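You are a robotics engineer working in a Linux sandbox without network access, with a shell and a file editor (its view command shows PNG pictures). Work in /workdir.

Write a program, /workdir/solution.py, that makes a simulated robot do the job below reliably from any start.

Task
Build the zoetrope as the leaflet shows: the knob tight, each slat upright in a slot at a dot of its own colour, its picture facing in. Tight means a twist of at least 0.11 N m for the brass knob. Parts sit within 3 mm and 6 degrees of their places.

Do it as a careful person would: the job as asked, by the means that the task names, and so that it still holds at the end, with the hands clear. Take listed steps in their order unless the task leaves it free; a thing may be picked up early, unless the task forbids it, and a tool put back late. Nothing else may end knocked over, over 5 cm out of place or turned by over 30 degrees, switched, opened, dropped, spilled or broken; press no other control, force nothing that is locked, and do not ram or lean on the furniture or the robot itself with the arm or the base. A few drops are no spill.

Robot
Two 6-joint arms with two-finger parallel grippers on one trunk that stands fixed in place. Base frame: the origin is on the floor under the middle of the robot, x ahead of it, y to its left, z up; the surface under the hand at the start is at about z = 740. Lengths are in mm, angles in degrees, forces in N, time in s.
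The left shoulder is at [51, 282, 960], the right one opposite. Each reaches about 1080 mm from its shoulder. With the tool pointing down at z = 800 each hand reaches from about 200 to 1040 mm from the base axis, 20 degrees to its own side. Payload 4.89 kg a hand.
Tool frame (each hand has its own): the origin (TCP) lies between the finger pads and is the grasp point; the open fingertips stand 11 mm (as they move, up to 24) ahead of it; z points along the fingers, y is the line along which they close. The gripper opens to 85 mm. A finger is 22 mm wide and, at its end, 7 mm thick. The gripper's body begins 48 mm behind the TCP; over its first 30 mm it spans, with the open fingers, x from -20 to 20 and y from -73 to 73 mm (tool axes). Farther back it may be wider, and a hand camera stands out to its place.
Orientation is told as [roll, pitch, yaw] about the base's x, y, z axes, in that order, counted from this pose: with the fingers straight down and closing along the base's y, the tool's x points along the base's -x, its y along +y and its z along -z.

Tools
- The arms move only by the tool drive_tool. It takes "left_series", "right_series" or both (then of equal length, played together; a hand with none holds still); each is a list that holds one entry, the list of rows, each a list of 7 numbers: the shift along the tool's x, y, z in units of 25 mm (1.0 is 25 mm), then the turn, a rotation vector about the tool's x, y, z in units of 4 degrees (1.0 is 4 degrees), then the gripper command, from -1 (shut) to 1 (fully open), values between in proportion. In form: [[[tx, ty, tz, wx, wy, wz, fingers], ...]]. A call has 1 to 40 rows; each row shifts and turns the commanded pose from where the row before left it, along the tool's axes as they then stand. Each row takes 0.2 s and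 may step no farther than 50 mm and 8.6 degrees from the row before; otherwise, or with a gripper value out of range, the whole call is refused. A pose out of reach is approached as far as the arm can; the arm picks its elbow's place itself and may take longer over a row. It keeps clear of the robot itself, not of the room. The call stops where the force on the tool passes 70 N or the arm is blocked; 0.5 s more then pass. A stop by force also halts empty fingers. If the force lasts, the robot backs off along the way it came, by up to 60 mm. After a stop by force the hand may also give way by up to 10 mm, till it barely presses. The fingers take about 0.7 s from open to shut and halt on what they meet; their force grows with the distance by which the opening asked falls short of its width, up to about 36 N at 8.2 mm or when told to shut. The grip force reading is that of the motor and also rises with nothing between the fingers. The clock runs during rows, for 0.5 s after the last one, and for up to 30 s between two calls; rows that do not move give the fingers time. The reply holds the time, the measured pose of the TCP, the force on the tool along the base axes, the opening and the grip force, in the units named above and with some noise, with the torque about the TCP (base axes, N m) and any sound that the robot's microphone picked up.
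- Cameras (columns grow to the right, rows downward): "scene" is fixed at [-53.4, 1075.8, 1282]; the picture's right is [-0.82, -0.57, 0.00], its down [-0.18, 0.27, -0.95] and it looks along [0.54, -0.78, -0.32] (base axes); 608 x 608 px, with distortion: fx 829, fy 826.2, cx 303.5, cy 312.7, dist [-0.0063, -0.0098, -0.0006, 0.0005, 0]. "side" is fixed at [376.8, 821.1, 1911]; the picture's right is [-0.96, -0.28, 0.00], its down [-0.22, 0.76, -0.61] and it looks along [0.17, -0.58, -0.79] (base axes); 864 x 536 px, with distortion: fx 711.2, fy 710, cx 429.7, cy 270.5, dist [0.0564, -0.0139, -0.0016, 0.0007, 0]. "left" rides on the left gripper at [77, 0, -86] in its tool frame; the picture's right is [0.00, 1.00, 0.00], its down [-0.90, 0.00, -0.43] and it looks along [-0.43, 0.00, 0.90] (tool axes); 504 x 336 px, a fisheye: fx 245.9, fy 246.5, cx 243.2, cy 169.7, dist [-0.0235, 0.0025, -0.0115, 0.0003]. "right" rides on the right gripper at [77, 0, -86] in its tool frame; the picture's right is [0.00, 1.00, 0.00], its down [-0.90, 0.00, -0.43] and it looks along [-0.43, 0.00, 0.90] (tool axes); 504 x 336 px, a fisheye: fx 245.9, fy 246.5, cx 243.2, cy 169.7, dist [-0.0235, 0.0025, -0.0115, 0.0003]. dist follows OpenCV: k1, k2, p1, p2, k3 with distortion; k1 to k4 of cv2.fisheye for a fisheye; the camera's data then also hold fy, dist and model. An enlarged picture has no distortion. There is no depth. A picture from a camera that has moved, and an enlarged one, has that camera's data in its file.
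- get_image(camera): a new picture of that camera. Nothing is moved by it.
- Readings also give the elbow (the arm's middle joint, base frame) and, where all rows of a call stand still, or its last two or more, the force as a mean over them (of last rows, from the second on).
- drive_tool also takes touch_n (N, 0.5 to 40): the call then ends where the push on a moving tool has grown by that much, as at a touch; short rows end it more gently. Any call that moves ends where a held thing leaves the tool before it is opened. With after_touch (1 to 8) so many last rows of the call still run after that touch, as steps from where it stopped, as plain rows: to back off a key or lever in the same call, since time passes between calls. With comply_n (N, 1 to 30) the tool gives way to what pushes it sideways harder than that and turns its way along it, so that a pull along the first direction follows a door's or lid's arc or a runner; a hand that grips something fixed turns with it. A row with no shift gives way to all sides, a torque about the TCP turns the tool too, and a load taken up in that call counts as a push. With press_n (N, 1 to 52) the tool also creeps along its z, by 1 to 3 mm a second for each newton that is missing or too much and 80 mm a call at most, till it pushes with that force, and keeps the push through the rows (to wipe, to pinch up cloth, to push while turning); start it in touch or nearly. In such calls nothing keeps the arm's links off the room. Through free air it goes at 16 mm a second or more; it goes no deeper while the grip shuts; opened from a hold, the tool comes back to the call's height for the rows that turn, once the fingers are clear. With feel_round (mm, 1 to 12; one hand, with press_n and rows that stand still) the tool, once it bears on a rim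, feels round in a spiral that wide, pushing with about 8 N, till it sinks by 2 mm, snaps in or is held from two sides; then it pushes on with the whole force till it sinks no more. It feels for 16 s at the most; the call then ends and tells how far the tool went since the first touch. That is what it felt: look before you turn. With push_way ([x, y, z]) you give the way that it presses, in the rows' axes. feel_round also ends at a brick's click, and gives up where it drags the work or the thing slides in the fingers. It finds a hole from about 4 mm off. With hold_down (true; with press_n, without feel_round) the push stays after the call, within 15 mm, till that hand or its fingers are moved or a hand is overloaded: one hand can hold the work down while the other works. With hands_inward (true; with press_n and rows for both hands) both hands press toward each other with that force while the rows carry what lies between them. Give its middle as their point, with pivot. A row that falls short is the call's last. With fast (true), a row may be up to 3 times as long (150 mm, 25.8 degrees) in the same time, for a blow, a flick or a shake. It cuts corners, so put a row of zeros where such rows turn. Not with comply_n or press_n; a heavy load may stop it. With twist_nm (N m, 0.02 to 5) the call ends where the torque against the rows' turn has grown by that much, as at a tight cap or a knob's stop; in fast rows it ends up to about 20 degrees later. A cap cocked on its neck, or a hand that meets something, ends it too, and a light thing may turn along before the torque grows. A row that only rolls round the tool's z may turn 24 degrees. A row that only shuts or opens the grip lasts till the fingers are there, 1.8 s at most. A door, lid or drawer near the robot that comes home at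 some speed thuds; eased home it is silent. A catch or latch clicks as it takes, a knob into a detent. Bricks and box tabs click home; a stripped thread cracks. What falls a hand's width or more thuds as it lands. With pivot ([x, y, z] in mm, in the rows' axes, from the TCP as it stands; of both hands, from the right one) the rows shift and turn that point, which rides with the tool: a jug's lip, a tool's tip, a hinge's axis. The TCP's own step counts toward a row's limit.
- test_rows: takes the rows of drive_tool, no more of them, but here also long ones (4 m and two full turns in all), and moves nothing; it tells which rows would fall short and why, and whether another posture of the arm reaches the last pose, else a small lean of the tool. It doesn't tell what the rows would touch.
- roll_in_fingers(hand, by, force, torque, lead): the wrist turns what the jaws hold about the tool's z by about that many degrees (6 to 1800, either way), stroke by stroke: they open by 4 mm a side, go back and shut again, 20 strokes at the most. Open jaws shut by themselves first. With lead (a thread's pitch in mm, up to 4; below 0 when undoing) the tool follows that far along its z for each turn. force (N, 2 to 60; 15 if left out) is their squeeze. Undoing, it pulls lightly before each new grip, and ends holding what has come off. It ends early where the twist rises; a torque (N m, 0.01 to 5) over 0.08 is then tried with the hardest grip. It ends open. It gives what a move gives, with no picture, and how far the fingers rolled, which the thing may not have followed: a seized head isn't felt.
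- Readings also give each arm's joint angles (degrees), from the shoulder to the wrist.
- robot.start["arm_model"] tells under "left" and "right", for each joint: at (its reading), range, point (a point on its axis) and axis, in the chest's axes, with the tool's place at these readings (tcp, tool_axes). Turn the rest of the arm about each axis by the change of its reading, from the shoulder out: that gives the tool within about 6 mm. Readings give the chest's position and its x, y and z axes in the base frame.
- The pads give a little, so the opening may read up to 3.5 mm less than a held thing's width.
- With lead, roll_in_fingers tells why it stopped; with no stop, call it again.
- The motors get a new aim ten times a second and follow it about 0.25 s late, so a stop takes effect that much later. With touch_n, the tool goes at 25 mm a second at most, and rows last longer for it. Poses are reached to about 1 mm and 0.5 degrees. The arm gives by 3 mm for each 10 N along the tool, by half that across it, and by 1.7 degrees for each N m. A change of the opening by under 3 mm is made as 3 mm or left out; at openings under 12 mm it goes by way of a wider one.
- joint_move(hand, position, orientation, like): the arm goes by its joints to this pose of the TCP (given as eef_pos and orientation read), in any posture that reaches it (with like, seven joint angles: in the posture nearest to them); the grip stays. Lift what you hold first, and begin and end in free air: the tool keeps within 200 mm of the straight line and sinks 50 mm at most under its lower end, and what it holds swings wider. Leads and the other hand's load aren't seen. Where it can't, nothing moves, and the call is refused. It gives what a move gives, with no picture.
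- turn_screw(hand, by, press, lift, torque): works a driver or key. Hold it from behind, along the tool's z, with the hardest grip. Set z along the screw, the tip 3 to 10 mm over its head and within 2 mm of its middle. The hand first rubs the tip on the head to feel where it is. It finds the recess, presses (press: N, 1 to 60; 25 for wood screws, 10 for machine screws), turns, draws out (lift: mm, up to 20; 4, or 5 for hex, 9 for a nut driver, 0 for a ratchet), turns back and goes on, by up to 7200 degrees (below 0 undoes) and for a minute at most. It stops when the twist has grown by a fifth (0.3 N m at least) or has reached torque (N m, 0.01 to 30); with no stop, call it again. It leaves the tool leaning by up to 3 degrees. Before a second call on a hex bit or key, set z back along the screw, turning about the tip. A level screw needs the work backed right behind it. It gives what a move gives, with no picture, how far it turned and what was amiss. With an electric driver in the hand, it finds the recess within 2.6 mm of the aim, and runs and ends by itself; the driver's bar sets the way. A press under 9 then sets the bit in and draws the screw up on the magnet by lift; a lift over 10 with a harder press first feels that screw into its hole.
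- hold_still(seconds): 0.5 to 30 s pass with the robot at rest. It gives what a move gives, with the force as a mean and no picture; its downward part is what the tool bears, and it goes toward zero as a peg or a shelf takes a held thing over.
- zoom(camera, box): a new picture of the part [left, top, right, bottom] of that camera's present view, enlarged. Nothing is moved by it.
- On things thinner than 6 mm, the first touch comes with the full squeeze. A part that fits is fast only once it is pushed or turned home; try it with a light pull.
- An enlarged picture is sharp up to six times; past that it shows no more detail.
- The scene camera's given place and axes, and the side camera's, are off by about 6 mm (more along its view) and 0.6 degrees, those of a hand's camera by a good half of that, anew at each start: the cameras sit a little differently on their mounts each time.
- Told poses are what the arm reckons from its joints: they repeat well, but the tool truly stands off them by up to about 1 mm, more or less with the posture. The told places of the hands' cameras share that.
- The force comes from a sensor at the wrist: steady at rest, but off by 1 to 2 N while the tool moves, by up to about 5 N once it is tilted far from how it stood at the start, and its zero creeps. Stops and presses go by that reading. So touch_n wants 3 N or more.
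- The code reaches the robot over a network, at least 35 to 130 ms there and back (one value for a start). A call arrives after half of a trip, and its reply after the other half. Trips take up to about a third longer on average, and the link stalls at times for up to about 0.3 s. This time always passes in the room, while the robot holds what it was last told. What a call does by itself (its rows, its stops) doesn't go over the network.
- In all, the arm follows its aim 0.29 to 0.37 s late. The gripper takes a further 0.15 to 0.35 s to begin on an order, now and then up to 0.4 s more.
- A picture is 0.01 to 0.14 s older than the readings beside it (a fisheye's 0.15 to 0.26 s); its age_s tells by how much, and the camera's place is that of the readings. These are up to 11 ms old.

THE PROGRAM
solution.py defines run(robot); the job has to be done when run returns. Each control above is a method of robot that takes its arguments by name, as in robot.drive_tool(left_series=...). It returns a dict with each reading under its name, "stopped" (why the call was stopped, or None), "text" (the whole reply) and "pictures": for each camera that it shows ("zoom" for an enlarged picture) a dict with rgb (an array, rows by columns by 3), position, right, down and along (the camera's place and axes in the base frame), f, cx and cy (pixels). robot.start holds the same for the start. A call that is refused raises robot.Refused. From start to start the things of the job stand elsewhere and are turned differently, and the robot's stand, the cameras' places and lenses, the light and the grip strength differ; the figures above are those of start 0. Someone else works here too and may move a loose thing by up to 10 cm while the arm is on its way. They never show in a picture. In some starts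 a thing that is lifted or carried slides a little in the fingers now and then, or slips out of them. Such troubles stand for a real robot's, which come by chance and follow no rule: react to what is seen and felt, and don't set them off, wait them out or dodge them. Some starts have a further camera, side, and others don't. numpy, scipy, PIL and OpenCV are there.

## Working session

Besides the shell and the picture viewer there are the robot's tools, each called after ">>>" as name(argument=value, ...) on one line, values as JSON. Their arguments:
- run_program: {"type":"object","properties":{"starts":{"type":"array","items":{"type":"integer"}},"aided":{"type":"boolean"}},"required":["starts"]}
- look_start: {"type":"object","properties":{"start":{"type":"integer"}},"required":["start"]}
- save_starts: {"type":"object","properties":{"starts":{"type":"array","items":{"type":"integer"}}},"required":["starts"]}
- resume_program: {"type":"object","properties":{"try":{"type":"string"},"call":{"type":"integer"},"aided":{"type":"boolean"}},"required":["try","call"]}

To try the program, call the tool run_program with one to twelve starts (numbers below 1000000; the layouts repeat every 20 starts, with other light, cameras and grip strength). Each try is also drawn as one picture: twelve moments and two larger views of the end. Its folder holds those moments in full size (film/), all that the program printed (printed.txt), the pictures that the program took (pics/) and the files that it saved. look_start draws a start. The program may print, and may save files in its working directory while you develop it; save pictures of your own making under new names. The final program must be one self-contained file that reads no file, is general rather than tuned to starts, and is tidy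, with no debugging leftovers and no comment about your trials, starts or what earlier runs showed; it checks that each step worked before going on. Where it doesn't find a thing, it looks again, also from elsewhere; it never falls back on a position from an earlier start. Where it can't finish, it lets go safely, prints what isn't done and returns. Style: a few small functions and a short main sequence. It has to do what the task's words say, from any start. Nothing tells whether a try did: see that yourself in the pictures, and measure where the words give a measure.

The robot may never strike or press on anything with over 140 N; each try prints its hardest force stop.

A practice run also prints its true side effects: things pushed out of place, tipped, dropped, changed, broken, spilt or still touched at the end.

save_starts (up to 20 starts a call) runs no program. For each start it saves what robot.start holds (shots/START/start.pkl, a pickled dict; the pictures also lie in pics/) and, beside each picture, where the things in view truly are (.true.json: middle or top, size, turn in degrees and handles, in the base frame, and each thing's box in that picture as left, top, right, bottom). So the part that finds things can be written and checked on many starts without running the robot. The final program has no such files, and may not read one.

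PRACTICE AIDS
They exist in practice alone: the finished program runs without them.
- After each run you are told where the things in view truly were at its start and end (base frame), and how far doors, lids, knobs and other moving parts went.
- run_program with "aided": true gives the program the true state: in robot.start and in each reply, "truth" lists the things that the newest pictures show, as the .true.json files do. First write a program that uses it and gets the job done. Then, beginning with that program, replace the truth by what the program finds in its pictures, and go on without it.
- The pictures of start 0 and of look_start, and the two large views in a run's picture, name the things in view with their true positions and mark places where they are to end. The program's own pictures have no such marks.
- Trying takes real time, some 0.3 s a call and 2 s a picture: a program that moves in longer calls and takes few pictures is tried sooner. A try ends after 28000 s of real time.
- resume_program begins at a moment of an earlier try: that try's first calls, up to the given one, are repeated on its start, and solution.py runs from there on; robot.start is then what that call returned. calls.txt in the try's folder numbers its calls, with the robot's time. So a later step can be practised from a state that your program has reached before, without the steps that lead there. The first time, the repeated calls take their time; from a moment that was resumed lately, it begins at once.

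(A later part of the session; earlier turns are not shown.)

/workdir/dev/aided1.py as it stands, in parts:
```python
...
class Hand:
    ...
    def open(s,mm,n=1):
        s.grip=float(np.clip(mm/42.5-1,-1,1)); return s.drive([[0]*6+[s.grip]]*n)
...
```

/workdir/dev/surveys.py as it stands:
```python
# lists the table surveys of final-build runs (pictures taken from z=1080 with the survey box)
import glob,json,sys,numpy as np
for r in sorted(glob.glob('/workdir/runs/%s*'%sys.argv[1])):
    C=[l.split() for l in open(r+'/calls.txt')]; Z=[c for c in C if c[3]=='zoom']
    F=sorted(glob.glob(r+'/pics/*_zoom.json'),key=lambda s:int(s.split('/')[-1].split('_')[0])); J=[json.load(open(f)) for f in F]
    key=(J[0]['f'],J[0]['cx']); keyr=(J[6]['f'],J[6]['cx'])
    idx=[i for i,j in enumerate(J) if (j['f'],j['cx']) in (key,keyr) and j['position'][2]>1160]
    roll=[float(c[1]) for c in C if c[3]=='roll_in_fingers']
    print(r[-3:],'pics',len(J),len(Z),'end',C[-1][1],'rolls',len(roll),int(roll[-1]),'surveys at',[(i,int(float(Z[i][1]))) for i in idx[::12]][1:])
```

View /tmp/m.png

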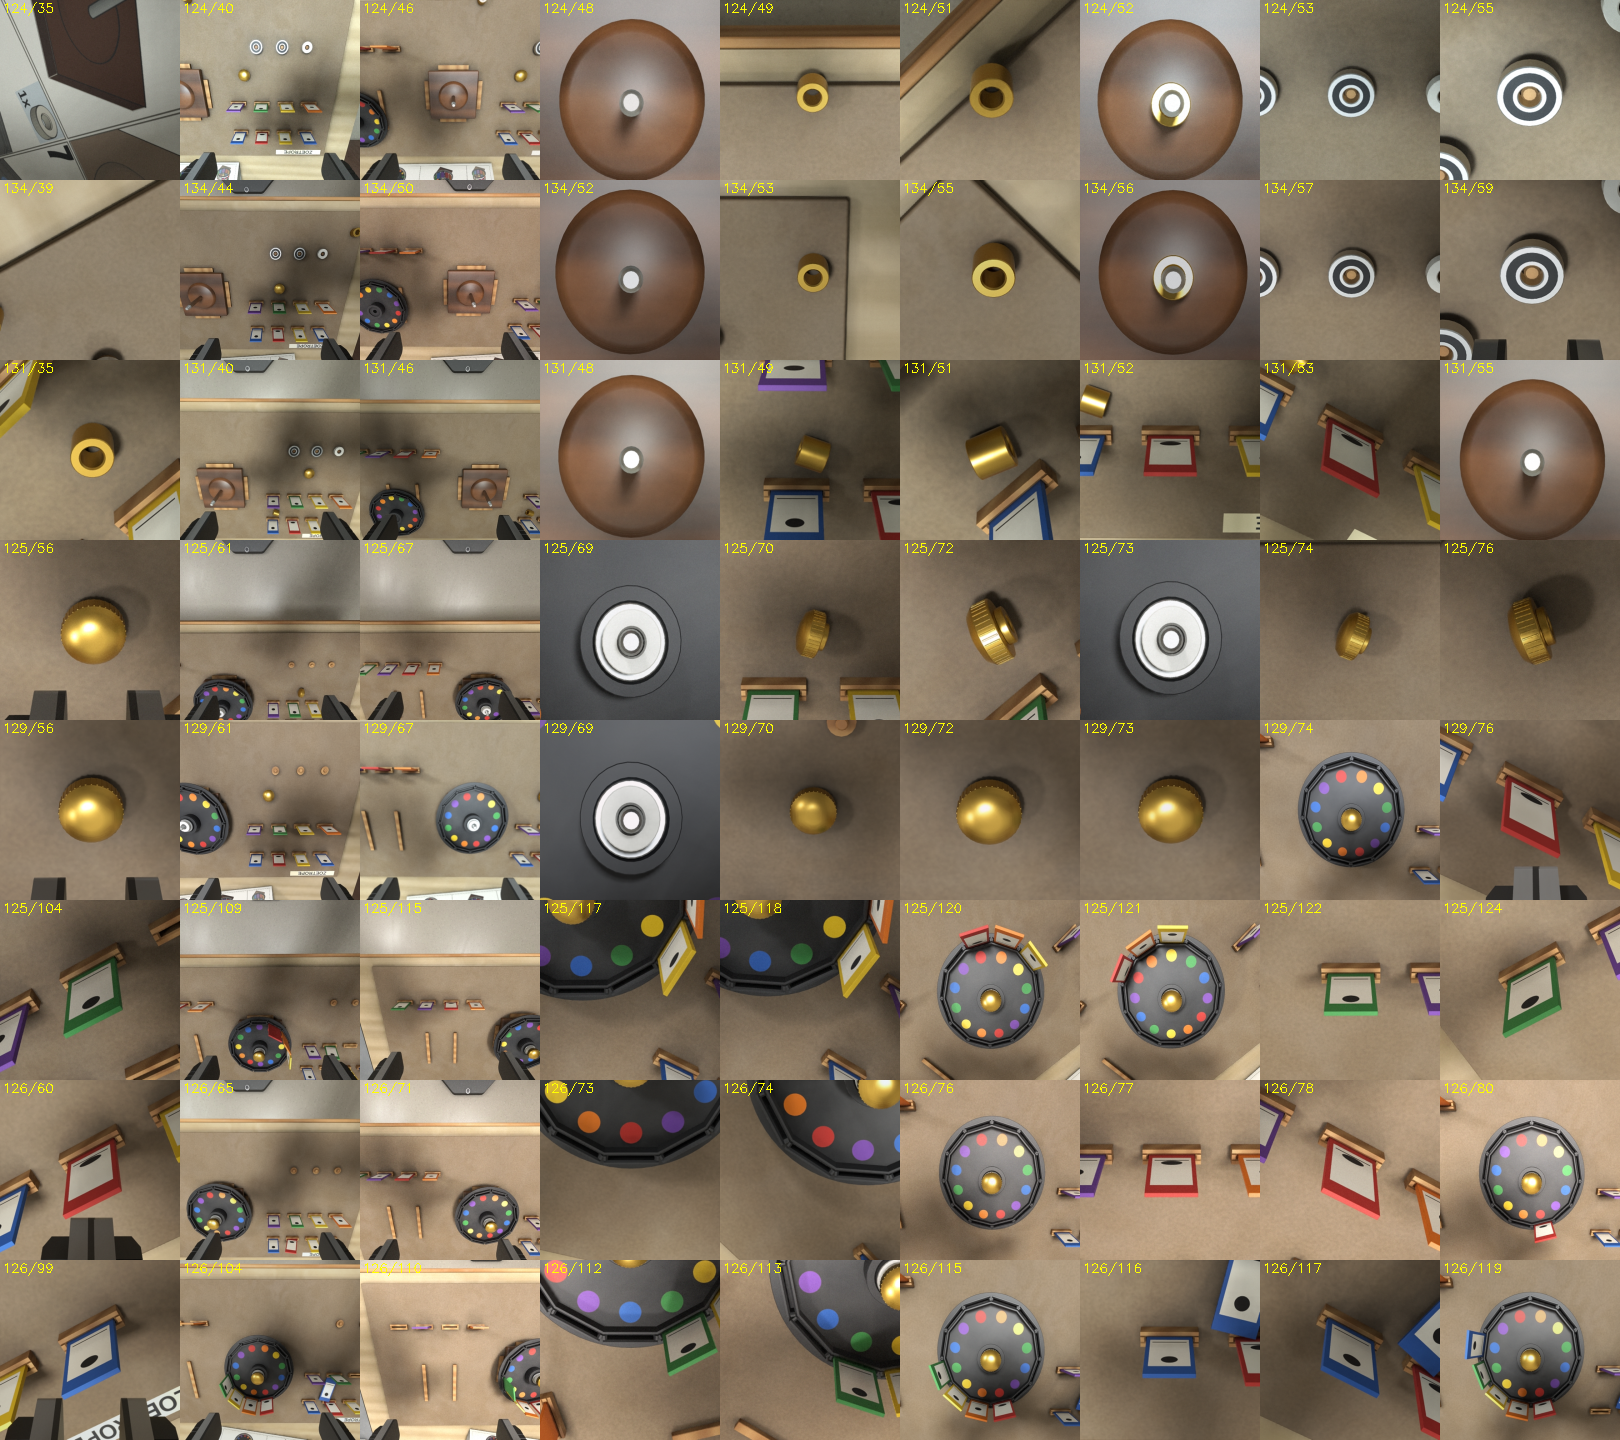

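View /tmp/m2.png

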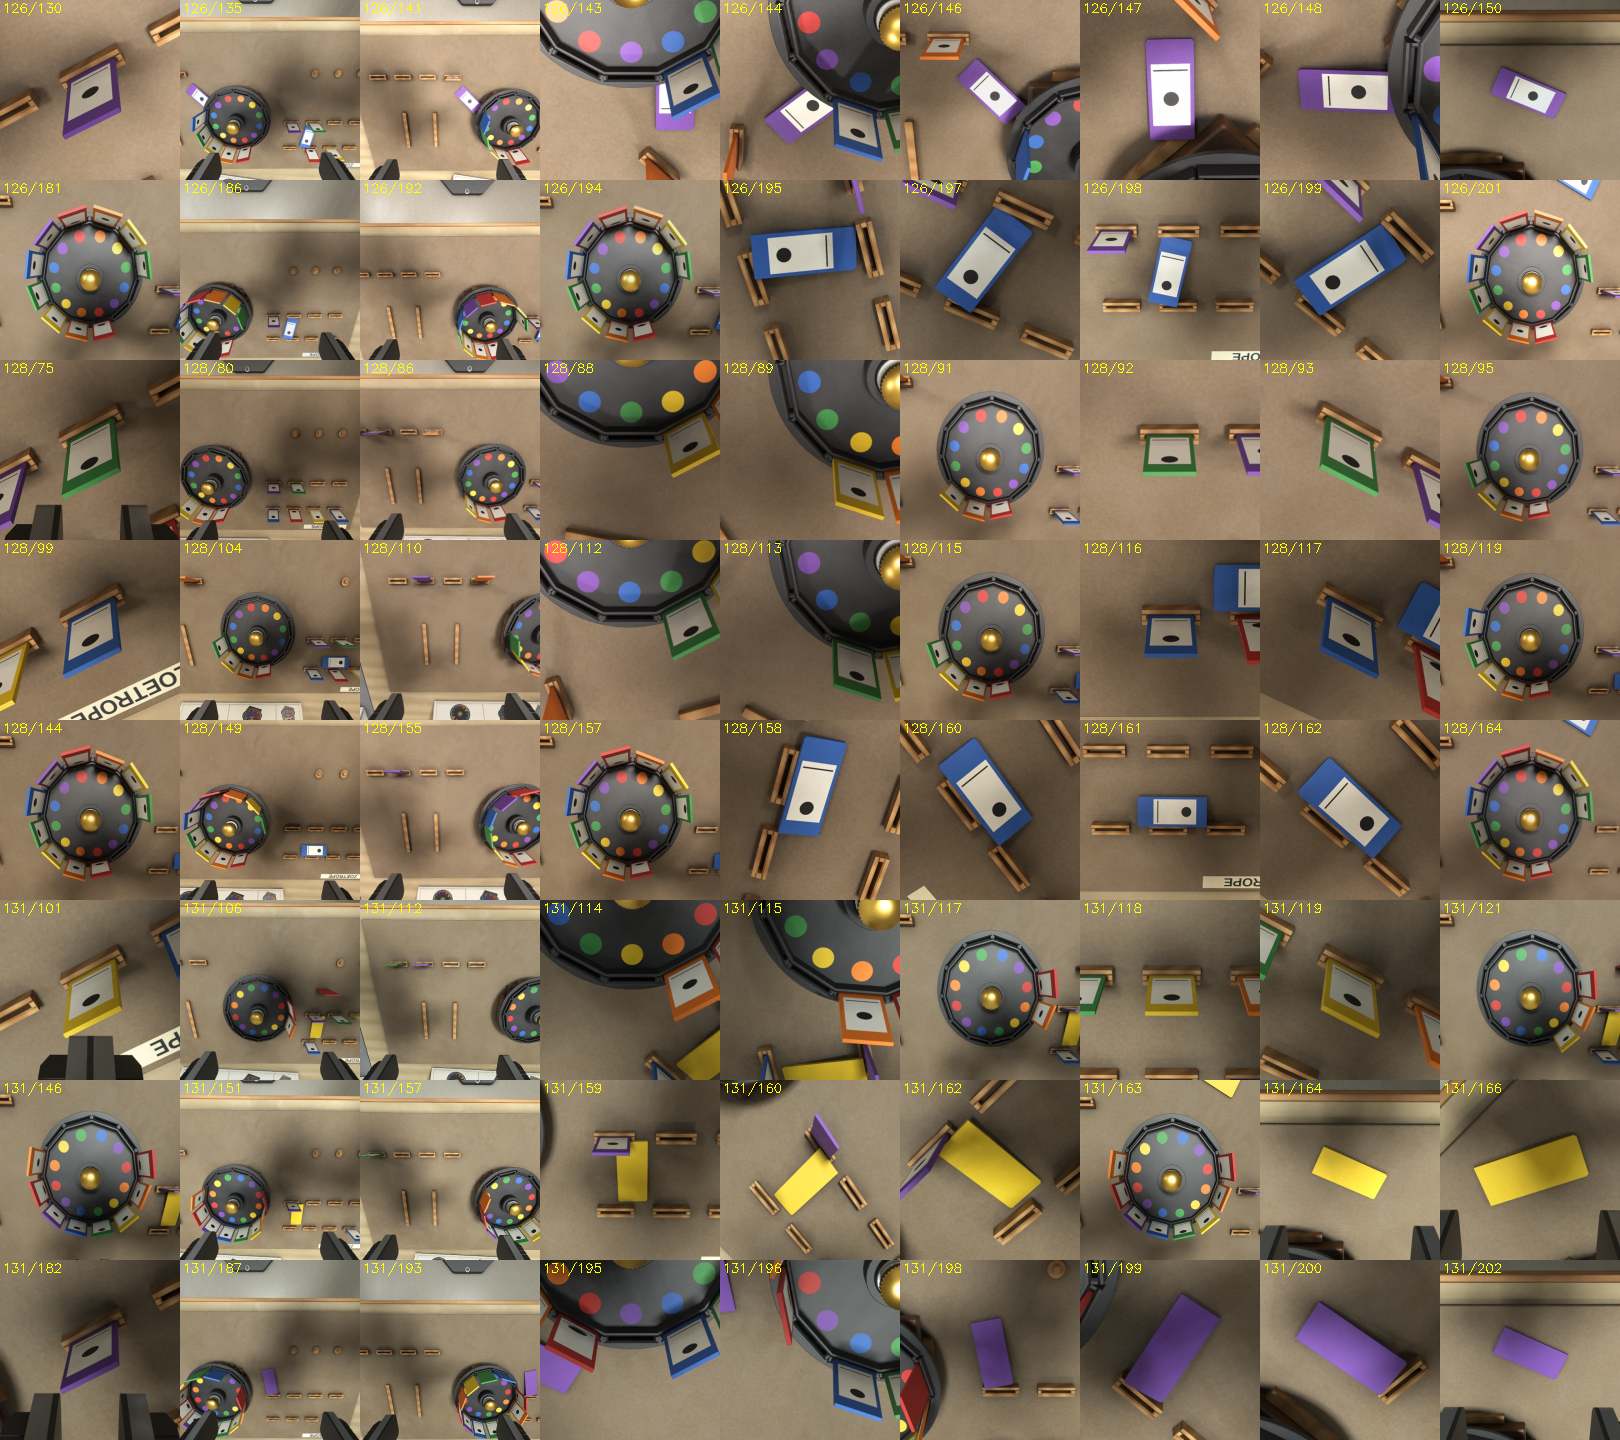

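```bash
cd /workdir
md5sum solution.py; grep -n -i "trial\|earlier run\|debug\|TODO\|layout\|start [0-9]" solution.py
```

```text
8772a603f2f253d81eec1956bd65bf63  solution.py
```

>>> run_program(starts=[136,137,138,139,140,141,142,143,144,145,146,156], aided=false)

```text
start 136: the program ran to its end; ended at 2074 s after 954 calls; force stops 0; side effects: none; picture: runs/028_start136/film.png
truly, at the start (base frame, mm): brass collar middle [507.0, 157.0, 750.0], turned 86.0 degrees; ball bearing middle [625.0, 100.0, 760.0], turned -90.0 degrees; ball bearing middle [625.0, 162.0, 760.0], turned -90.0 degrees; thick nylon washer middle [625.0, 222.0, 760.0], turned -90.0 degrees; black drum disc middle [777.0, -411.0, 772.0], turned 157.0 degrees; red slat middle [855.0, 111.0, 788.0], turned -90.0 degrees; orange slat middle [625.0, -262.0, 788.0], turned -90.0 degrees; yellow slat middle [765.0, 177.0, 788.0], turned -90.0 degrees; green slat middle [625.0, -460.0, 788.0], turned -90.0 degrees; blue slat middle [855.0, 243.0, 788.0], turned -90.0 degrees; purple slat middle [765.0, 45.0, 788.0], turned -90.0 degrees; red slat middle [625.0, -328.0, 788.0], turned -90.0 degrees; orange slat middle [765.0, 243.0, 788.0], turned -90.0 degrees; yellow slat middle [855.0, 177.0, 788.0], turned -90.0 degrees; green slat middle [765.0, 111.0, 788.0], turned -90.0 degrees; blue slat middle [855.0, 45.0, 788.0], turned -90.0 degrees
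truly, at the end (base frame, mm): brass collar middle [740.0, -110.0, 784.0], turned -140.0 degrees; ball bearing middle [740.0, -110.0, 797.0], turned -105.0 degrees; ball bearing middle [740.0, -110.0, 828.0], turned -106.0 degrees; thick nylon washer middle [740.0, -110.0, 837.0], turned -104.0 degrees; black drum disc middle [740.0, -110.0, 812.0], turned 85.0 degrees; red slat middle [820.0, -116.0, 840.0], turned -95.0 degrees; orange slat middle [677.0, -65.0, 841.0], turned 55.0 degrees; yellow slat middle [773.0, -178.0, 842.0], turned -155.0 degrees; green slat middle [747.0, -32.0, 840.0], turned -5.0 degrees; blue slat middle [697.0, -172.0, 842.0], turned 145.0 degrees; purple slat middle [672.0, -142.0, 842.0], turned 115.0 degrees; red slat middle [665.0, -103.0, 842.0], turned 85.0 degrees; orange slat middle [804.0, -154.0, 841.0], turned -125.0 degrees; yellow slat middle [707.0, -37.0, 840.0], turned 25.0 degrees; green slat middle [734.0, -187.0, 842.0], turned 175.0 degrees; blue slat middle [786.0, -44.0, 840.0], turned -35.0 degrees
The zoetrope is built.

start 137: the program ran to its end; ended at 1519 s after 683 calls; force stops 0; side effects: none; picture: runs/028_start137/film.png
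truly, at the start (base frame, mm): brass collar middle [753.0, 247.0, 758.0], turned -109.0 degrees; ball bearing middle [575.0, 250.0, 760.0], turned -90.0 degrees; ball bearing middle [575.0, 312.0, 760.0], turned -90.0 degrees; thick nylon washer middle [575.0, 372.0, 760.0], turned -90.0 degrees; black drum disc middle [794.0, -149.0, 771.0], turned 103.0 degrees; red slat middle [805.0, 261.0, 788.0], turned -90.0 degrees; orange slat middle [575.0, -112.0, 788.0], turned -90.0 degrees; yellow slat middle [715.0, 327.0, 788.0], turned -90.0 degrees; green slat middle [575.0, -310.0, 788.0], turned -90.0 degrees; blue slat middle [805.0, 393.0, 788.0], turned -90.0 degrees; purple slat middle [715.0, 195.0, 788.0], turned -90.0 degrees; red slat middle [575.0, -178.0, 788.0], turned -90.0 degrees; orange slat middle [715.0, 393.0, 788.0], turned -90.0 degrees; yellow slat middle [805.0, 327.0, 788.0], turned -90.0 degrees; green slat middle [715.0, 261.0, 788.0], turned -90.0 degrees; blue slat middle [805.0, 195.0, 788.0], turned -90.0 degrees
truly, at the end (base frame, mm): brass collar middle [690.0, 40.0, 784.0], turned -124.0 degrees; ball bearing middle [690.0, 40.0, 828.0], turned -107.0 degrees; ball bearing middle [690.0, 40.0, 797.0], turned -106.0 degrees; thick nylon washer middle [690.0, 40.0, 837.0], turned -123.0 degrees; black drum disc middle [690.0, 40.0, 812.0], turned 73.0 degrees; red slat middle [764.0, 17.0, 841.0], turned -107.0 degrees; orange slat middle [743.0, -18.0, 841.0], turned -137.0 degrees; yellow slat middle [707.0, -34.0, 841.0], turned -167.0 degrees; green slat middle [712.0, 113.0, 841.0], turned -17.0 degrees; blue slat middle [747.0, 93.0, 841.0], turned -47.0 degrees; purple slat middle [766.0, 57.0, 841.0], turned -77.0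 degrees; red slat middle [617.0, 62.0, 841.0], turned 73.0 degrees; orange slat middle [637.0, 97.0, 841.0], turned 43.0 degrees; yellow slat middle [672.0, 116.0, 841.0], turned 13.0 degrees; green slat middle [667.0, -36.0, 841.0], turned 163.0 degrees; blue slat middle [634.0, -12.0, 841.0], turned 133.0 degrees
The zoetrope is built.

start 138: the program ran to its end; ended at 1518 s after 683 calls; force stops 0; side effects: none; picture: runs/028_start138/film.png
truly, at the start (base frame, mm): brass collar middle [763.0, 189.0, 758.0], turned 63.0 degrees; ball bearing middle [575.0, 200.0, 760.0], turned -90.0 degrees; ball bearing middle [575.0, 262.0, 760.0], turned -90.0 degrees; thick nylon washer middle [575.0, 322.0, 760.0], turned -90.0 degrees; black drum disc middle [728.0, -333.0, 770.0], turned -21.0 degrees; red slat middle [805.0, 211.0, 788.0], turned -90.0 degrees; orange slat middle [575.0, -162.0, 788.0], turned -90.0 degrees; yellow slat middle [715.0, 277.0, 788.0], turned -90.0 degrees; green slat middle [575.0, -360.0, 788.0], turned -90.0 degrees; blue slat middle [805.0, 343.0, 788.0], turned -90.0 degrees; purple slat middle [715.0, 145.0, 788.0], turned -90.0 degrees; red slat middle [575.0, -228.0, 788.0], turned -90.0 degrees; orange slat middle [715.0, 343.0, 788.0], turned -90.0 degrees; yellow slat middle [805.0, 277.0, 788.0], turned -90.0 degrees; green slat middle [715.0, 211.0, 788.0], turned -90.0 degrees; blue slat middle [805.0, 145.0, 788.0], turned -90.0 degrees
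truly, at the end (base frame, mm): brass collar middle [690.0, -10.0, 784.0], turned 36.0 degrees; ball bearing middle [690.0, -10.0, 828.0], turned -108.0 degrees; ball bearing middle [690.0, -10.0, 797.0], turned -120.0 degrees; thick nylon washer middle [690.0, -10.0, 837.0], turned -124.0 degrees; black drum disc middle [690.0, -10.0, 812.0], turned 13.0 degrees; red slat middle [673.0, 68.0, 841.0], turned 13.0 degrees; orange slat middle [713.0, 63.0, 841.0], turned -17.0 degrees; yellow slat middle [633.0, -63.0, 841.0], turned 133.0 degrees; green slat middle [616.0, -27.0, 841.0], turned 103.0 degrees; blue slat middle [763.0, -32.0, 841.0], turned -107.0 degrees; purple slat middle [638.0, 48.0, 841.0], turned 43.0 degrees; red slat middle [708.0, -85.0, 841.0], turned -167.0 degrees; orange slat middle [667.0, -86.0, 841.0], turned 163.0 degrees; yellow slat middle [748.0, 43.0, 841.0], turned -47.0 degrees; green slat middle [768.0, 8.0, 841.0], turned -77.0 degrees; blue slat middle [617.0, 13.0, 841.0], turned 73.0 degrees
The zoetrope is built.

start 139: the program ran to its end; ended at 1620 s after 740 calls; force stops 0; side effects: none; picture: runs/028_start139/film.png
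truly, at the start (base frame, mm): brass collar middle [586.0, 94.0, 758.0], turned -59.0 degrees; ball bearing middle [625.0, 250.0, 760.0], turned -90.0 degrees; ball bearing middle [625.0, 312.0, 760.0], turned -90.0 degrees; thick nylon washer middle [625.0, 372.0, 760.0], turned -90.0 degrees; black drum disc middle [823.0, -280.0, 771.0], turned -168.0 degrees; red slat middle [855.0, 261.0, 788.0], turned -90.0 degrees; orange slat middle [625.0, -112.0, 788.0], turned -90.0 degrees; yellow slat middle [765.0, 327.0, 788.0], turned -90.0 degrees; green slat middle [625.0, -310.0, 788.0], turned -90.0 degrees; blue slat middle [855.0, 393.0, 788.0], turned -90.0 degrees; purple slat middle [765.0, 195.0, 788.0], turned -90.0 degrees; red slat middle [625.0, -178.0, 788.0], turned -90.0 degrees; orange slat middle [765.0, 393.0, 788.0], turned -90.0 degrees; yellow slat middle [855.0, 327.0, 788.0], turned -90.0 degrees; green slat middle [765.0, 261.0, 788.0], turned -90.0 degrees; blue slat middle [855.0, 195.0, 788.0], turned -90.0 degrees
truly, at the end (base frame, mm): brass collar middle [740.0, 40.0, 784.0], turned -52.0 degrees; ball bearing middle [740.0, 40.0, 797.0], turned -106.0 degrees; ball bearing middle [740.0, 40.0, 828.0], turned -106.0 degrees; thick nylon washer middle [740.0, 40.0, 837.0], turned -110.0 degrees; black drum disc middle [740.0, 40.0, 812.0], turned -137.0 degrees; red slat middle [794.0, -17.0, 841.0], turned -137.0 degrees; orange slat middle [722.0, 116.0, 841.0], turned 13.0 degrees; yellow slat middle [763.0, 115.0, 841.0], turned -17.0 degrees; green slat middle [683.0, -14.0, 840.0], turned 133.0 degrees; blue slat middle [663.0, 22.0, 840.0], turned 103.0 degrees; purple slat middle [814.0, 18.0, 842.0], turned -107.0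 degrees; red slat middle [686.0, 97.0, 840.0], turned 43.0 degrees; orange slat middle [758.0, -36.0, 841.0], turned -167.0 degrees; yellow slat middle [717.0, -35.0, 841.0], turned 163.0 degrees; green slat middle [796.0, 92.0, 841.0], turned -47.0 degrees; blue slat middle [816.0, 58.0, 841.0], turned -77.0 degrees
The zoetrope is built.

start 140: the program ran to its end; ended at 1655 s after 754 calls; force stops 0; side effects: none; picture: runs/028_start140/film.png
truly, at the start (base frame, mm): brass collar middle [506.0, 126.0, 758.0], turned 78.0 degrees; ball bearing middle [525.0, 250.0, 760.0], turned -90.0 degrees; ball bearing middle [525.0, 312.0, 760.0], turned -90.0 degrees; thick nylon washer middle [525.0, 372.0, 760.0], turned -90.0 degrees; black drum disc middle [695.0, -251.0, 772.0], turned 38.0 degrees; red slat middle [755.0, 261.0, 788.0], turned -90.0 degrees; orange slat middle [525.0, -112.0, 788.0], turned -90.0 degrees; yellow slat middle [665.0, 327.0, 788.0], turned -90.0 degrees; green slat middle [525.0, -310.0, 788.0], turned -90.0 degrees; blue slat middle [755.0, 393.0, 788.0], turned -90.0 degrees; purple slat middle [665.0, 195.0, 788.0], turned -90.0 degrees; red slat middle [525.0, -178.0, 788.0], turned -90.0 degrees; orange slat middle [665.0, 393.0, 788.0], turned -90.0 degrees; yellow slat middle [755.0, 327.0, 788.0], turned -90.0 degrees; green slat middle [665.0, 261.0, 788.0], turned -90.0 degrees; blue slat middle [755.0, 195.0, 788.0], turned -90.0 degrees
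truly, at the end (base frame, mm): brass collar middle [640.0, 40.0, 784.0], turned 86.0 degrees; ball bearing middle [640.0, 40.0, 797.0], turned -104.0 degrees; ball bearing middle [640.0, 40.0, 828.0], turned -109.0 degrees; thick nylon washer middle [640.0, 40.0, 837.0], turned -125.0 degrees; black drum disc middle [641.0, 40.0, 812.0], turned 60.0 degrees; red slat middle [572.0, 80.0, 841.0], turned 60.0 degrees; orange slat middle [602.0, 108.0, 841.0], turned 30.0 degrees; yellow slat middle [641.0, -38.0, 841.0], turned 180.0 degrees; green slat middle [681.0, 109.0, 841.0], turned -30.0 degrees; blue slat middle [707.0, 79.0, 841.0], turned -60.0 degrees; purple slat middle [720.0, 40.0, 841.0], turned -90.0 degrees; red slat middle [707.0, 2.0, 841.0], turned -120.0 degrees; orange slat middle [680.0, -29.0, 841.0], turned -150.0 degrees; yellow slat middle [641.0, 117.0, 841.0], turned 0.0 degrees; green slat middle [602.0, -28.0, 841.0], turned 150.0 degrees; blue slat middle [575.0, 2.0, 841.0], turned 120.0 degrees
Checking whether it fell on to the spindle: the collar slipped out of the fingers
The zoetrope is built.

start 141: the program ran to its end; ended at 1576 s after 705 calls; force stops 0; side effects: none; picture: runs/028_start141/film.png
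truly, at the start (base frame, mm): brass collar middle [818.0, -99.0, 758.0], turned -159.0 degrees; ball bearing middle [575.0, 200.0, 760.0], turned -90.0 degrees; ball bearing middle [575.0, 262.0, 760.0], turned -90.0 degrees; thick nylon washer middle [575.0, 322.0, 760.0], turned -90.0 degrees; black drum disc middle [714.0, -345.0, 770.0], turned -92.0 degrees; red slat middle [805.0, 211.0, 788.0], turned -90.0 degrees; orange slat middle [575.0, -162.0, 788.0], turned -90.0 degrees; yellow slat middle [715.0, 277.0, 788.0], turned -90.0 degrees; green slat middle [575.0, -360.0, 788.0], turned -90.0 degrees; blue slat middle [805.0, 343.0, 788.0], turned -90.0 degrees; purple slat middle [715.0, 145.0, 788.0], turned -90.0 degrees; red slat middle [575.0, -228.0, 788.0], turned -90.0 degrees; orange slat middle [715.0, 343.0, 788.0], turned -90.0 degrees; yellow slat middle [805.0, 277.0, 788.0], turned -90.0 degrees; green slat middle [715.0, 211.0, 788.0], turned -90.0 degrees; blue slat middle [805.0, 145.0, 788.0], turned -90.0 degrees
truly, at the end (base frame, mm): brass collar middle [690.0, -10.0, 784.0], turned -148.0 degrees; ball bearing middle [690.0, -10.0, 828.0], turned -108.0 degrees; ball bearing middle [691.0, -10.0, 797.0], turned -121.0 degrees; thick nylon washer middle [690.0, -10.0, 837.0], turned -126.0 degrees; black drum disc middle [690.0, -10.0, 812.0], turned -61.0 degrees; red slat middle [759.0, 28.0, 841.0], turned -61.0 degrees; orange slat middle [768.0, -12.0, 841.0], turned -91.0 degrees; yellow slat middle [623.0, 30.0, 841.0], turned 59.0 degrees; green slat middle [652.0, 58.0, 841.0], turned 29.0 degrees; blue slat middle [689.0, -88.0, 841.0], turned 179.0 degrees; purple slat middle [731.0, 57.0, 841.0], turned -31.0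 degrees; red slat middle [622.0, -48.0, 841.0], turned 119.0 degrees; orange slat middle [612.0, -9.0, 841.0], turned 89.0 degrees; yellow slat middle [759.0, -51.0, 841.0], turned -121.0 degrees; green slat middle [728.0, -78.0, 841.0], turned -151.0 degrees; blue slat middle [691.0, 69.0, 841.0], turned -1.0 degrees
The zoetrope is built.

start 142: the program ran to its end; ended at 1839 s after 831 calls; force stops 0; side effects: none; picture: runs/028_start142/film.png
truly, at the start (base frame, mm): brass collar middle [737.0, -214.0, 758.0], turned 164.0 degrees; ball bearing middle [625.0, 150.0, 760.0], turned -90.0 degrees; ball bearing middle [625.0, 212.0, 760.0], turned -90.0 degrees; thick nylon washer middle [625.0, 272.0, 760.0], turned -90.0 degrees; black drum disc middle [811.0, -408.0, 769.0], turned -37.0 degrees; red slat middle [855.0, 161.0, 788.0], turned -90.0 degrees; orange slat middle [625.0, -212.0, 788.0], turned -90.0 degrees; yellow slat middle [765.0, 227.0, 788.0], turned -90.0 degrees; green slat middle [625.0, -410.0, 788.0], turned -90.0 degrees; blue slat middle [855.0, 293.0, 788.0], turned -90.0 degrees; purple slat middle [765.0, 95.0, 788.0], turned -90.0 degrees; red slat middle [625.0, -278.0, 788.0], turned -90.0 degrees; orange slat middle [765.0, 293.0, 788.0], turned -90.0 degrees; yellow slat middle [855.0, 227.0, 788.0], turned -90.0 degrees; green slat middle [765.0, 161.0, 788.0], turned -90.0 degrees; blue slat middle [855.0, 95.0, 788.0], turned -90.0 degrees
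truly, at the end (base frame, mm): brass collar middle [740.0, -60.0, 784.0], turned 176.0 degrees; ball bearing middle [740.0, -60.0, 797.0], turned -105.0 degrees; ball bearing middle [740.0, -60.0, 828.0], turned -119.0 degrees; thick nylon washer middle [740.0, -60.0, 837.0], turned -123.0 degrees; black drum disc middle [740.0, -60.0, 812.0], turned -114.0 degrees; red slat middle [671.0, -28.0, 842.0], turned 66.0 degrees; orange slat middle [695.0, 4.0, 841.0], turned 36.0 degrees; yellow slat middle [748.0, -137.0, 841.0], turned -174.0 degrees; green slat middle [709.0, -129.0, 842.0], turned 156.0 degrees; blue slat middle [678.0, -104.0, 842.0], turned 126.0 degrees; purple slat middle [664.0, -67.0, 842.0], turned 96.0 degrees; red slat middle [813.0, -93.0, 840.0], turned -114.0 degrees; orange slat middle [786.0, -124.0, 840.0], turned -144.0 degrees; yellow slat middle [732.0, 18.0, 841.0], turned 6.0 degrees; green slat middle [774.0, 13.0, 840.0], turned -24.0 degrees; blue slat middle [805.0, -13.0, 840.0], turned -54.0 degrees
Checking whether it fell on to the spindle: the disc slipped out of the fingers
The zoetrope is built.

start 143: the program ran to its end; ended at 1730 s after 792 calls; force stops 0; side effects: none; picture: runs/028_start143/film.png
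truly, at the start (base frame, mm): brass collar middle [524.0, -208.0, 758.0], turned 11.0 degrees; ball bearing middle [525.0, 100.0, 760.0], turned -90.0 degrees; ball bearing middle [525.0, 162.0, 760.0], turned -90.0 degrees; thick nylon washer middle [525.0, 222.0, 760.0], turned -90.0 degrees; black drum disc middle [688.0, -448.0, 770.0], turned -54.0 degrees; red slat middle [755.0, 111.0, 788.0], turned -90.0 degrees; orange slat middle [525.0, -262.0, 788.0], turned -90.0 degrees; yellow slat middle [665.0, 177.0, 788.0], turned -90.0 degrees; green slat middle [525.0, -460.0, 788.0], turned -90.0 degrees; blue slat middle [755.0, 243.0, 788.0], turned -90.0 degrees; purple slat middle [665.0, 45.0, 788.0], turned -90.0 degrees; red slat middle [525.0, -328.0, 788.0], turned -90.0 degrees; orange slat middle [665.0, 243.0, 788.0], turned -90.0 degrees; yellow slat middle [755.0, 177.0, 788.0], turned -90.0 degrees; green slat middle [665.0, 111.0, 788.0], turned -90.0 degrees; blue slat middle [755.0, 45.0, 788.0], turned -90.0 degrees
truly, at the end (base frame, mm): brass collar middle [640.0, -110.0, 784.0], turned -16.0 degrees; ball bearing middle [640.0, -110.0, 797.0], turned -105.0 degrees; ball bearing middle [640.0, -110.0, 828.0], turned -107.0 degrees; thick nylon washer middle [640.0, -110.0, 837.0], turned -107.0 degrees; black drum disc middle [641.0, -110.0, 812.0], turned 45.0 degrees; red slat middle [587.0, -56.0, 841.0], turned 45.0 degrees; orange slat middle [661.0, -185.0, 841.0], turned -165.0 degrees; yellow slat middle [661.0, -35.0, 841.0], turned -15.0 degrees; green slat middle [587.0, -164.0, 841.0], turned 135.0 degrees; blue slat middle [567.0, -130.0, 841.0], turned 105.0 degrees; purple slat middle [564.0, -90.0, 841.0],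 turned 75.0 degrees; red slat middle [697.0, -166.0, 841.0], turned -135.0 degrees; orange slat middle [621.0, -36.0, 841.0], turned 15.0 degrees; yellow slat middle [621.0, -184.0, 841.0], turned 165.0 degrees; green slat middle [697.0, -53.0, 841.0], turned -45.0 degrees; blue slat middle [716.0, -90.0, 841.0], turned -75.0 degrees
The zoetrope is built.

start 144: the program ran to its end; ended at 1771 s after 800 calls; force stops 0; side effects: none; picture: runs/028_start144/film.png
truly, at the start (base frame, mm): brass collar middle [381.0, -48.0, 758.0], turned 112.0 degrees; ball bearing middle [475.0, 100.0, 760.0], turned -90.0 degrees; ball bearing middle [475.0, 162.0, 760.0], turned -90.0 degrees; thick nylon washer middle [475.0, 222.0, 760.0], turned -90.0 degrees; black drum disc middle [665.0, -398.0, 772.0], turned 60.0 degrees; red slat middle [705.0, 111.0, 788.0], turned -90.0 degrees; orange slat middle [475.0, -262.0, 788.0], turned -90.0 degrees; yellow slat middle [615.0, 177.0, 788.0], turned -90.0 degrees; green slat middle [475.0, -460.0, 788.0], turned -90.0 degrees; blue slat middle [705.0, 243.0, 788.0], turned -90.0 degrees; purple slat middle [615.0, 45.0, 788.0], turned -90.0 degrees; red slat middle [475.0, -328.0, 788.0], turned -90.0 degrees; orange slat middle [615.0, 243.0, 788.0], turned -90.0 degrees; yellow slat middle [705.0, 177.0, 788.0], turned -90.0 degrees; green slat middle [615.0, 111.0, 788.0], turned -90.0 degrees; blue slat middle [705.0, 45.0, 788.0], turned -90.0 degrees
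truly, at the end (base frame, mm): brass collar middle [590.0, -110.0, 784.0], turned 95.0 degrees; ball bearing middle [590.0, -110.0, 828.0], turned -93.0 degrees; ball bearing middle [590.0, -110.0, 797.0], turned -105.0 degrees; thick nylon washer middle [590.0, -110.0, 837.0], turned -107.0 degrees; black drum disc middle [590.0, -110.0, 812.0], turned 89.0 degrees; red slat middle [669.0, -112.0, 841.0], turned -91.0 degrees; orange slat middle [523.0, -69.0, 841.0], turned 59.0 degrees; yellow slat middle [627.0, -179.0, 841.0], turned -151.0 degrees; green slat middle [588.0, -188.0, 841.0], turned 179.0 degrees; blue slat middle [632.0, -42.0, 841.0], turned -31.0 degrees; purple slat middle [522.0, -148.0, 841.0], turned 119.0 degrees; red slat middle [513.0, -109.0, 841.0], turned 89.0 degrees; orange slat middle [657.0, -151.0, 841.0], turned -121.0 degrees; yellow slat middle [553.0, -44.0, 841.0], turned 29.0 degrees; green slat middle [592.0, -34.0, 841.0], turned -1.0 degrees; blue slat middle [549.0, -179.0, 841.0], turned 149.0 degrees
The zoetrope is built.

start 145: the program ran to its end; ended at 1660 s after 750 calls; force stops 0; side effects: none; picture: runs/028_start145/film.png
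truly, at the start (base frame, mm): brass collar middle [656.0, 74.0, 758.0], turned 175.0 degrees; ball bearing middle [675.0, 200.0, 760.0], turned -90.0 degrees; ball bearing middle [675.0, 262.0, 760.0], turned -90.0 degrees; thick nylon washer middle [675.0, 322.0, 760.0], turned -90.0 degrees; black drum disc middle [792.0, -190.0, 771.0], turned 180.0 degrees; red slat middle [905.0, 211.0, 788.0], turned -90.0 degrees; orange slat middle [675.0, -162.0, 788.0], turned -90.0 degrees; yellow slat middle [815.0, 277.0, 788.0], turned -90.0 degrees; green slat middle [675.0, -360.0, 788.0], turned -90.0 degrees; blue slat middle [905.0, 343.0, 788.0], turned -90.0 degrees; purple slat middle [815.0, 145.0, 788.0], turned -90.0 degrees; red slat middle [675.0, -228.0, 788.0], turned -90.0 degrees; orange slat middle [815.0, 343.0, 788.0], turned -90.0 degrees; yellow slat middle [905.0, 277.0, 788.0], turned -90.0 degrees; green slat middle [815.0, 211.0, 788.0], turned -90.0 degrees; blue slat middle [905.0, 145.0, 788.0], turned -90.0 degrees
truly, at the end (base frame, mm): brass collar middle [789.0, -10.0, 784.0], turned 165.0 degrees; ball bearing middle [790.0, -10.0, 828.0], turned -106.0 degrees; ball bearing middle [790.0, -10.0, 797.0], turned -106.0 degrees; thick nylon washer middle [790.0, -10.0, 837.0], turned -109.0 degrees; black drum disc middle [790.0, -10.0, 812.0], turned 119.0 degrees; red slat middle [723.0, -46.0, 842.0], turned 119.0 degrees; orange slat middle [712.0, -8.0, 842.0], turned 88.0 degrees; yellow slat middle [723.0, 31.0, 841.0], turned 59.0 degrees; green slat middle [827.0, -78.0, 842.0], turned -151.0 degrees; blue slat middle [788.0, -86.0, 842.0], turned 179.0 degrees; purple slat middle [831.0, 59.0, 840.0], turned -31.0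 degrees; red slat middle [860.0, 29.0, 840.0], turned -61.0 degrees; orange slat middle [868.0, -12.0, 840.0], turned -91.0 degrees; yellow slat middle [857.0, -50.0, 841.0], turned -121.0 degrees; green slat middle [753.0, 59.0, 840.0], turned 29.0 degrees; blue slat middle [792.0, 70.0, 840.0], turned -1.0 degrees
The zoetrope is built.

start 146: the program ran to its end; ended at 1520 s after 677 calls; force stops 0; side effects: none; picture: runs/028_start146/film.png
truly, at the start (base frame, mm): brass collar middle [828.0, 33.0, 758.0], turned 104.0 degrees; ball bearing middle [575.0, 200.0, 760.0], turned -90.0 degrees; ball bearing middle [575.0, 262.0, 760.0], turned -90.0 degrees; thick nylon washer middle [575.0, 322.0, 760.0], turned -90.0 degrees; black drum disc middle [721.0, -372.0, 768.0], turned 67.0 degrees; red slat middle [805.0, 211.0, 788.0], turned -90.0 degrees; orange slat middle [575.0, -162.0, 788.0], turned -90.0 degrees; yellow slat middle [715.0, 277.0, 788.0], turned -90.0 degrees; green slat middle [575.0, -360.0, 788.0], turned -90.0 degrees; blue slat middle [805.0, 343.0, 788.0], turned -90.0 degrees; purple slat middle [715.0, 145.0, 788.0], turned -90.0 degrees; red slat middle [575.0, -228.0, 788.0], turned -90.0 degrees; orange slat middle [715.0, 343.0, 788.0], turned -90.0 degrees; yellow slat middle [805.0, 277.0, 788.0], turned -90.0 degrees; green slat middle [715.0, 211.0, 788.0], turned -90.0 degrees; blue slat middle [805.0, 145.0, 788.0], turned -90.0 degrees
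truly, at the end (base frame, mm): brass collar middle [690.0, -10.0, 784.0], turned 83.0 degrees; ball bearing middle [690.0, -10.0, 797.0], turned -106.0 degrees; ball bearing middle [690.0, -10.0, 828.0], turned -123.0 degrees; thick nylon washer middle [690.0, -10.0, 837.0], turned -123.0 degrees; black drum disc middle [690.0, -10.0, 812.0], turned 103.0 degrees; red slat middle [614.0, -28.0, 841.0], turned 103.0 degrees; orange slat middle [765.0, -33.0, 841.0], turned -107.0 degrees; yellow slat middle [636.0, 47.0, 841.0], turned 43.0 degrees; green slat middle [708.0, -88.0, 841.0], turned -167.0 degrees; blue slat middle [667.0, -87.0, 841.0], turned 163.0 degrees; purple slat middle [747.0, 43.0, 841.0], turned -46.0 degrees; red slat middle [764.0, 7.0, 841.0], turned -77.0 degrees; orange slat middle [616.0, 12.0, 841.0], turned 73.0 degrees; yellow slat middle [744.0, -67.0, 841.0], turned -137.0 degrees; green slat middle [673.0, 64.0, 841.0], turned 13.0 degrees; blue slat middle [711.0, 63.0, 841.0], turned -17.0 degrees
The zoetrope is built.

start 156: the program ran to its end; ended at 1786 s after 803 calls; force stops 0; side effects: none; picture: runs/028_start156/film.png
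truly, at the start (base frame, mm): brass collar middle [507.0, 157.0, 750.0], turned 86.0 degrees; ball bearing middle [625.0, 100.0, 760.0], turned -90.0 degrees; ball bearing middle [625.0, 162.0, 760.0], turned -90.0 degrees; thick nylon washer middle [625.0, 222.0, 760.0], turned -90.0 degrees; black drum disc middle [777.0, -411.0, 772.0], turned 157.0 degrees; red slat middle [855.0, 111.0, 788.0], turned -90.0 degrees; orange slat middle [625.0, -262.0, 788.0], turned -90.0 degrees; yellow slat middle [765.0, 177.0, 788.0], turned -90.0 degrees; green slat middle [625.0, -460.0, 788.0], turned -90.0 degrees; blue slat middle [855.0, 243.0, 788.0], turned -90.0 degrees; purple slat middle [765.0, 45.0, 788.0], turned -90.0 degrees; red slat middle [625.0, -328.0, 788.0], turned -90.0 degrees; orange slat middle [765.0, 243.0, 788.0], turned -90.0 degrees; yellow slat middle [855.0, 177.0, 788.0], turned -90.0 degrees; green slat middle [765.0, 111.0, 788.0], turned -90.0 degrees; blue slat middle [855.0, 45.0, 788.0], turned -90.0 degrees
truly, at the end (base frame, mm): brass collar middle [740.0, -110.0, 784.0], turned -150.0 degrees; ball bearing middle [740.0, -110.0, 797.0], turned -106.0 degrees; ball bearing middle [740.0, -110.0, 828.0], turned -107.0 degrees; thick nylon washer middle [740.0, -110.0, 837.0], turned -111.0 degrees; black drum disc middle [740.0, -110.0, 812.0], turned 117.0 degrees; red slat middle [672.0, -144.0, 842.0], turned 117.0 degrees; orange slat middle [819.0, -114.0, 840.0], turned -93.0 degrees; yellow slat middle [674.0, -68.0, 841.0], turned 57.0 degrees; green slat middle [705.0, -42.0, 840.0], turned 27.0 degrees; blue slat middle [744.0, -34.0, 840.0], turned -3.0 degrees; purple slat middle [783.0, -44.0, 840.0], turned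 -33.0 degrees; red slat middle [811.0, -74.0, 840.0], turned -63.0 degrees; orange slat middle [662.0, -106.0, 842.0], turned 87.0 degrees; yellow slat middle [805.0, -152.0, 841.0], turned -123.0 degrees; green slat middle [774.0, -178.0, 842.0], turned -153.0 degrees; blue slat middle [736.0, -190.0, 842.0], turned 177.0 degrees
The zoetrope is built.
```

```bash
cd /workdir && python dev/surveys.py 028 | tee /tmp/sv.txt && python - <<'E'
import cv2,glob,re,numpy as np
num=lambda s:int(s.split('/')[-1].split('_')[0])
ims=[]
for r in sorted(glob.glob('/workdir/runs/028_*')):
    a=cv2.resize(cv2.imread(max(glob.glob(r+'/pics/*_zoom.png'),key=num)),(340,340),interpolation=cv2.INTER_AREA); cv2.putText(a,r[-3:],(4,20),0,0.7,(0,255,255),2); ims.append(a)
cv2.imwrite('/tmp/m.png',np.vstack([np.hstack(ims[i:i+4]) for i in range(0,12,4)]))
rows=[]
for l in open('/tmp/sv.txt'):
    s=l[:3]; F=sorted(glob.glob(f'runs/028_start{s}/pics/*_zoom.png'),key=num)
    for i in map(int,re.findall(r'\((\d+),',l)):
        row=[]
        for k in (-2,-1,4,10,12,13,15,16,17):
            a=cv2.resize(cv2.imread(F[min(i+k,len(F)-1)]),(160,160),interpolation=cv2.INTER_AREA); cv2.putText(a,f'{s}/{i+k}',(2,12),0,0.42,(0,255,255),1); row.append(a)
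        rows.append(np.hstack(row))
cv2.imwrite('/tmp/m2.png',np.vstack(rows))
E
```

```text
136 pics 174 174 end 2074.4 rolls 4 909 surveys at [(94, 1270), (149, 1844)]
137 pics 119 119 end 1519.0 rolls 4 768 surveys at []
138 pics 117 117 end 1518.3 rolls 4 762 surveys at []
139 pics 137 137 end 1619.5 rolls 4 888 surveys at [(40, 257)]
140 pics 133 133 end 1654.8 rolls 4 881 surveys at [(36, 253)]
141 pics 117 117 end 1576.3 rolls 4 775 surveys at []
142 pics 140 140 end 1839.0 rolls 4 907 surveys at [(44, 408)]
143 pics 144 144 end 1729.9 rolls 4 759 surveys at [(106, 1353)]
144 pics 153 153 end 1770.8 rolls 4 866 surveys at [(36, 218), (107, 1301)]
145 pics 122 122 end 1660.0 rolls 4 766 surveys at []
146 pics 117 117 end 1519.9 rolls 4 767 surveys at []
156 pics 130 130 end 1785.9 rolls 4 902 surveys at []
```

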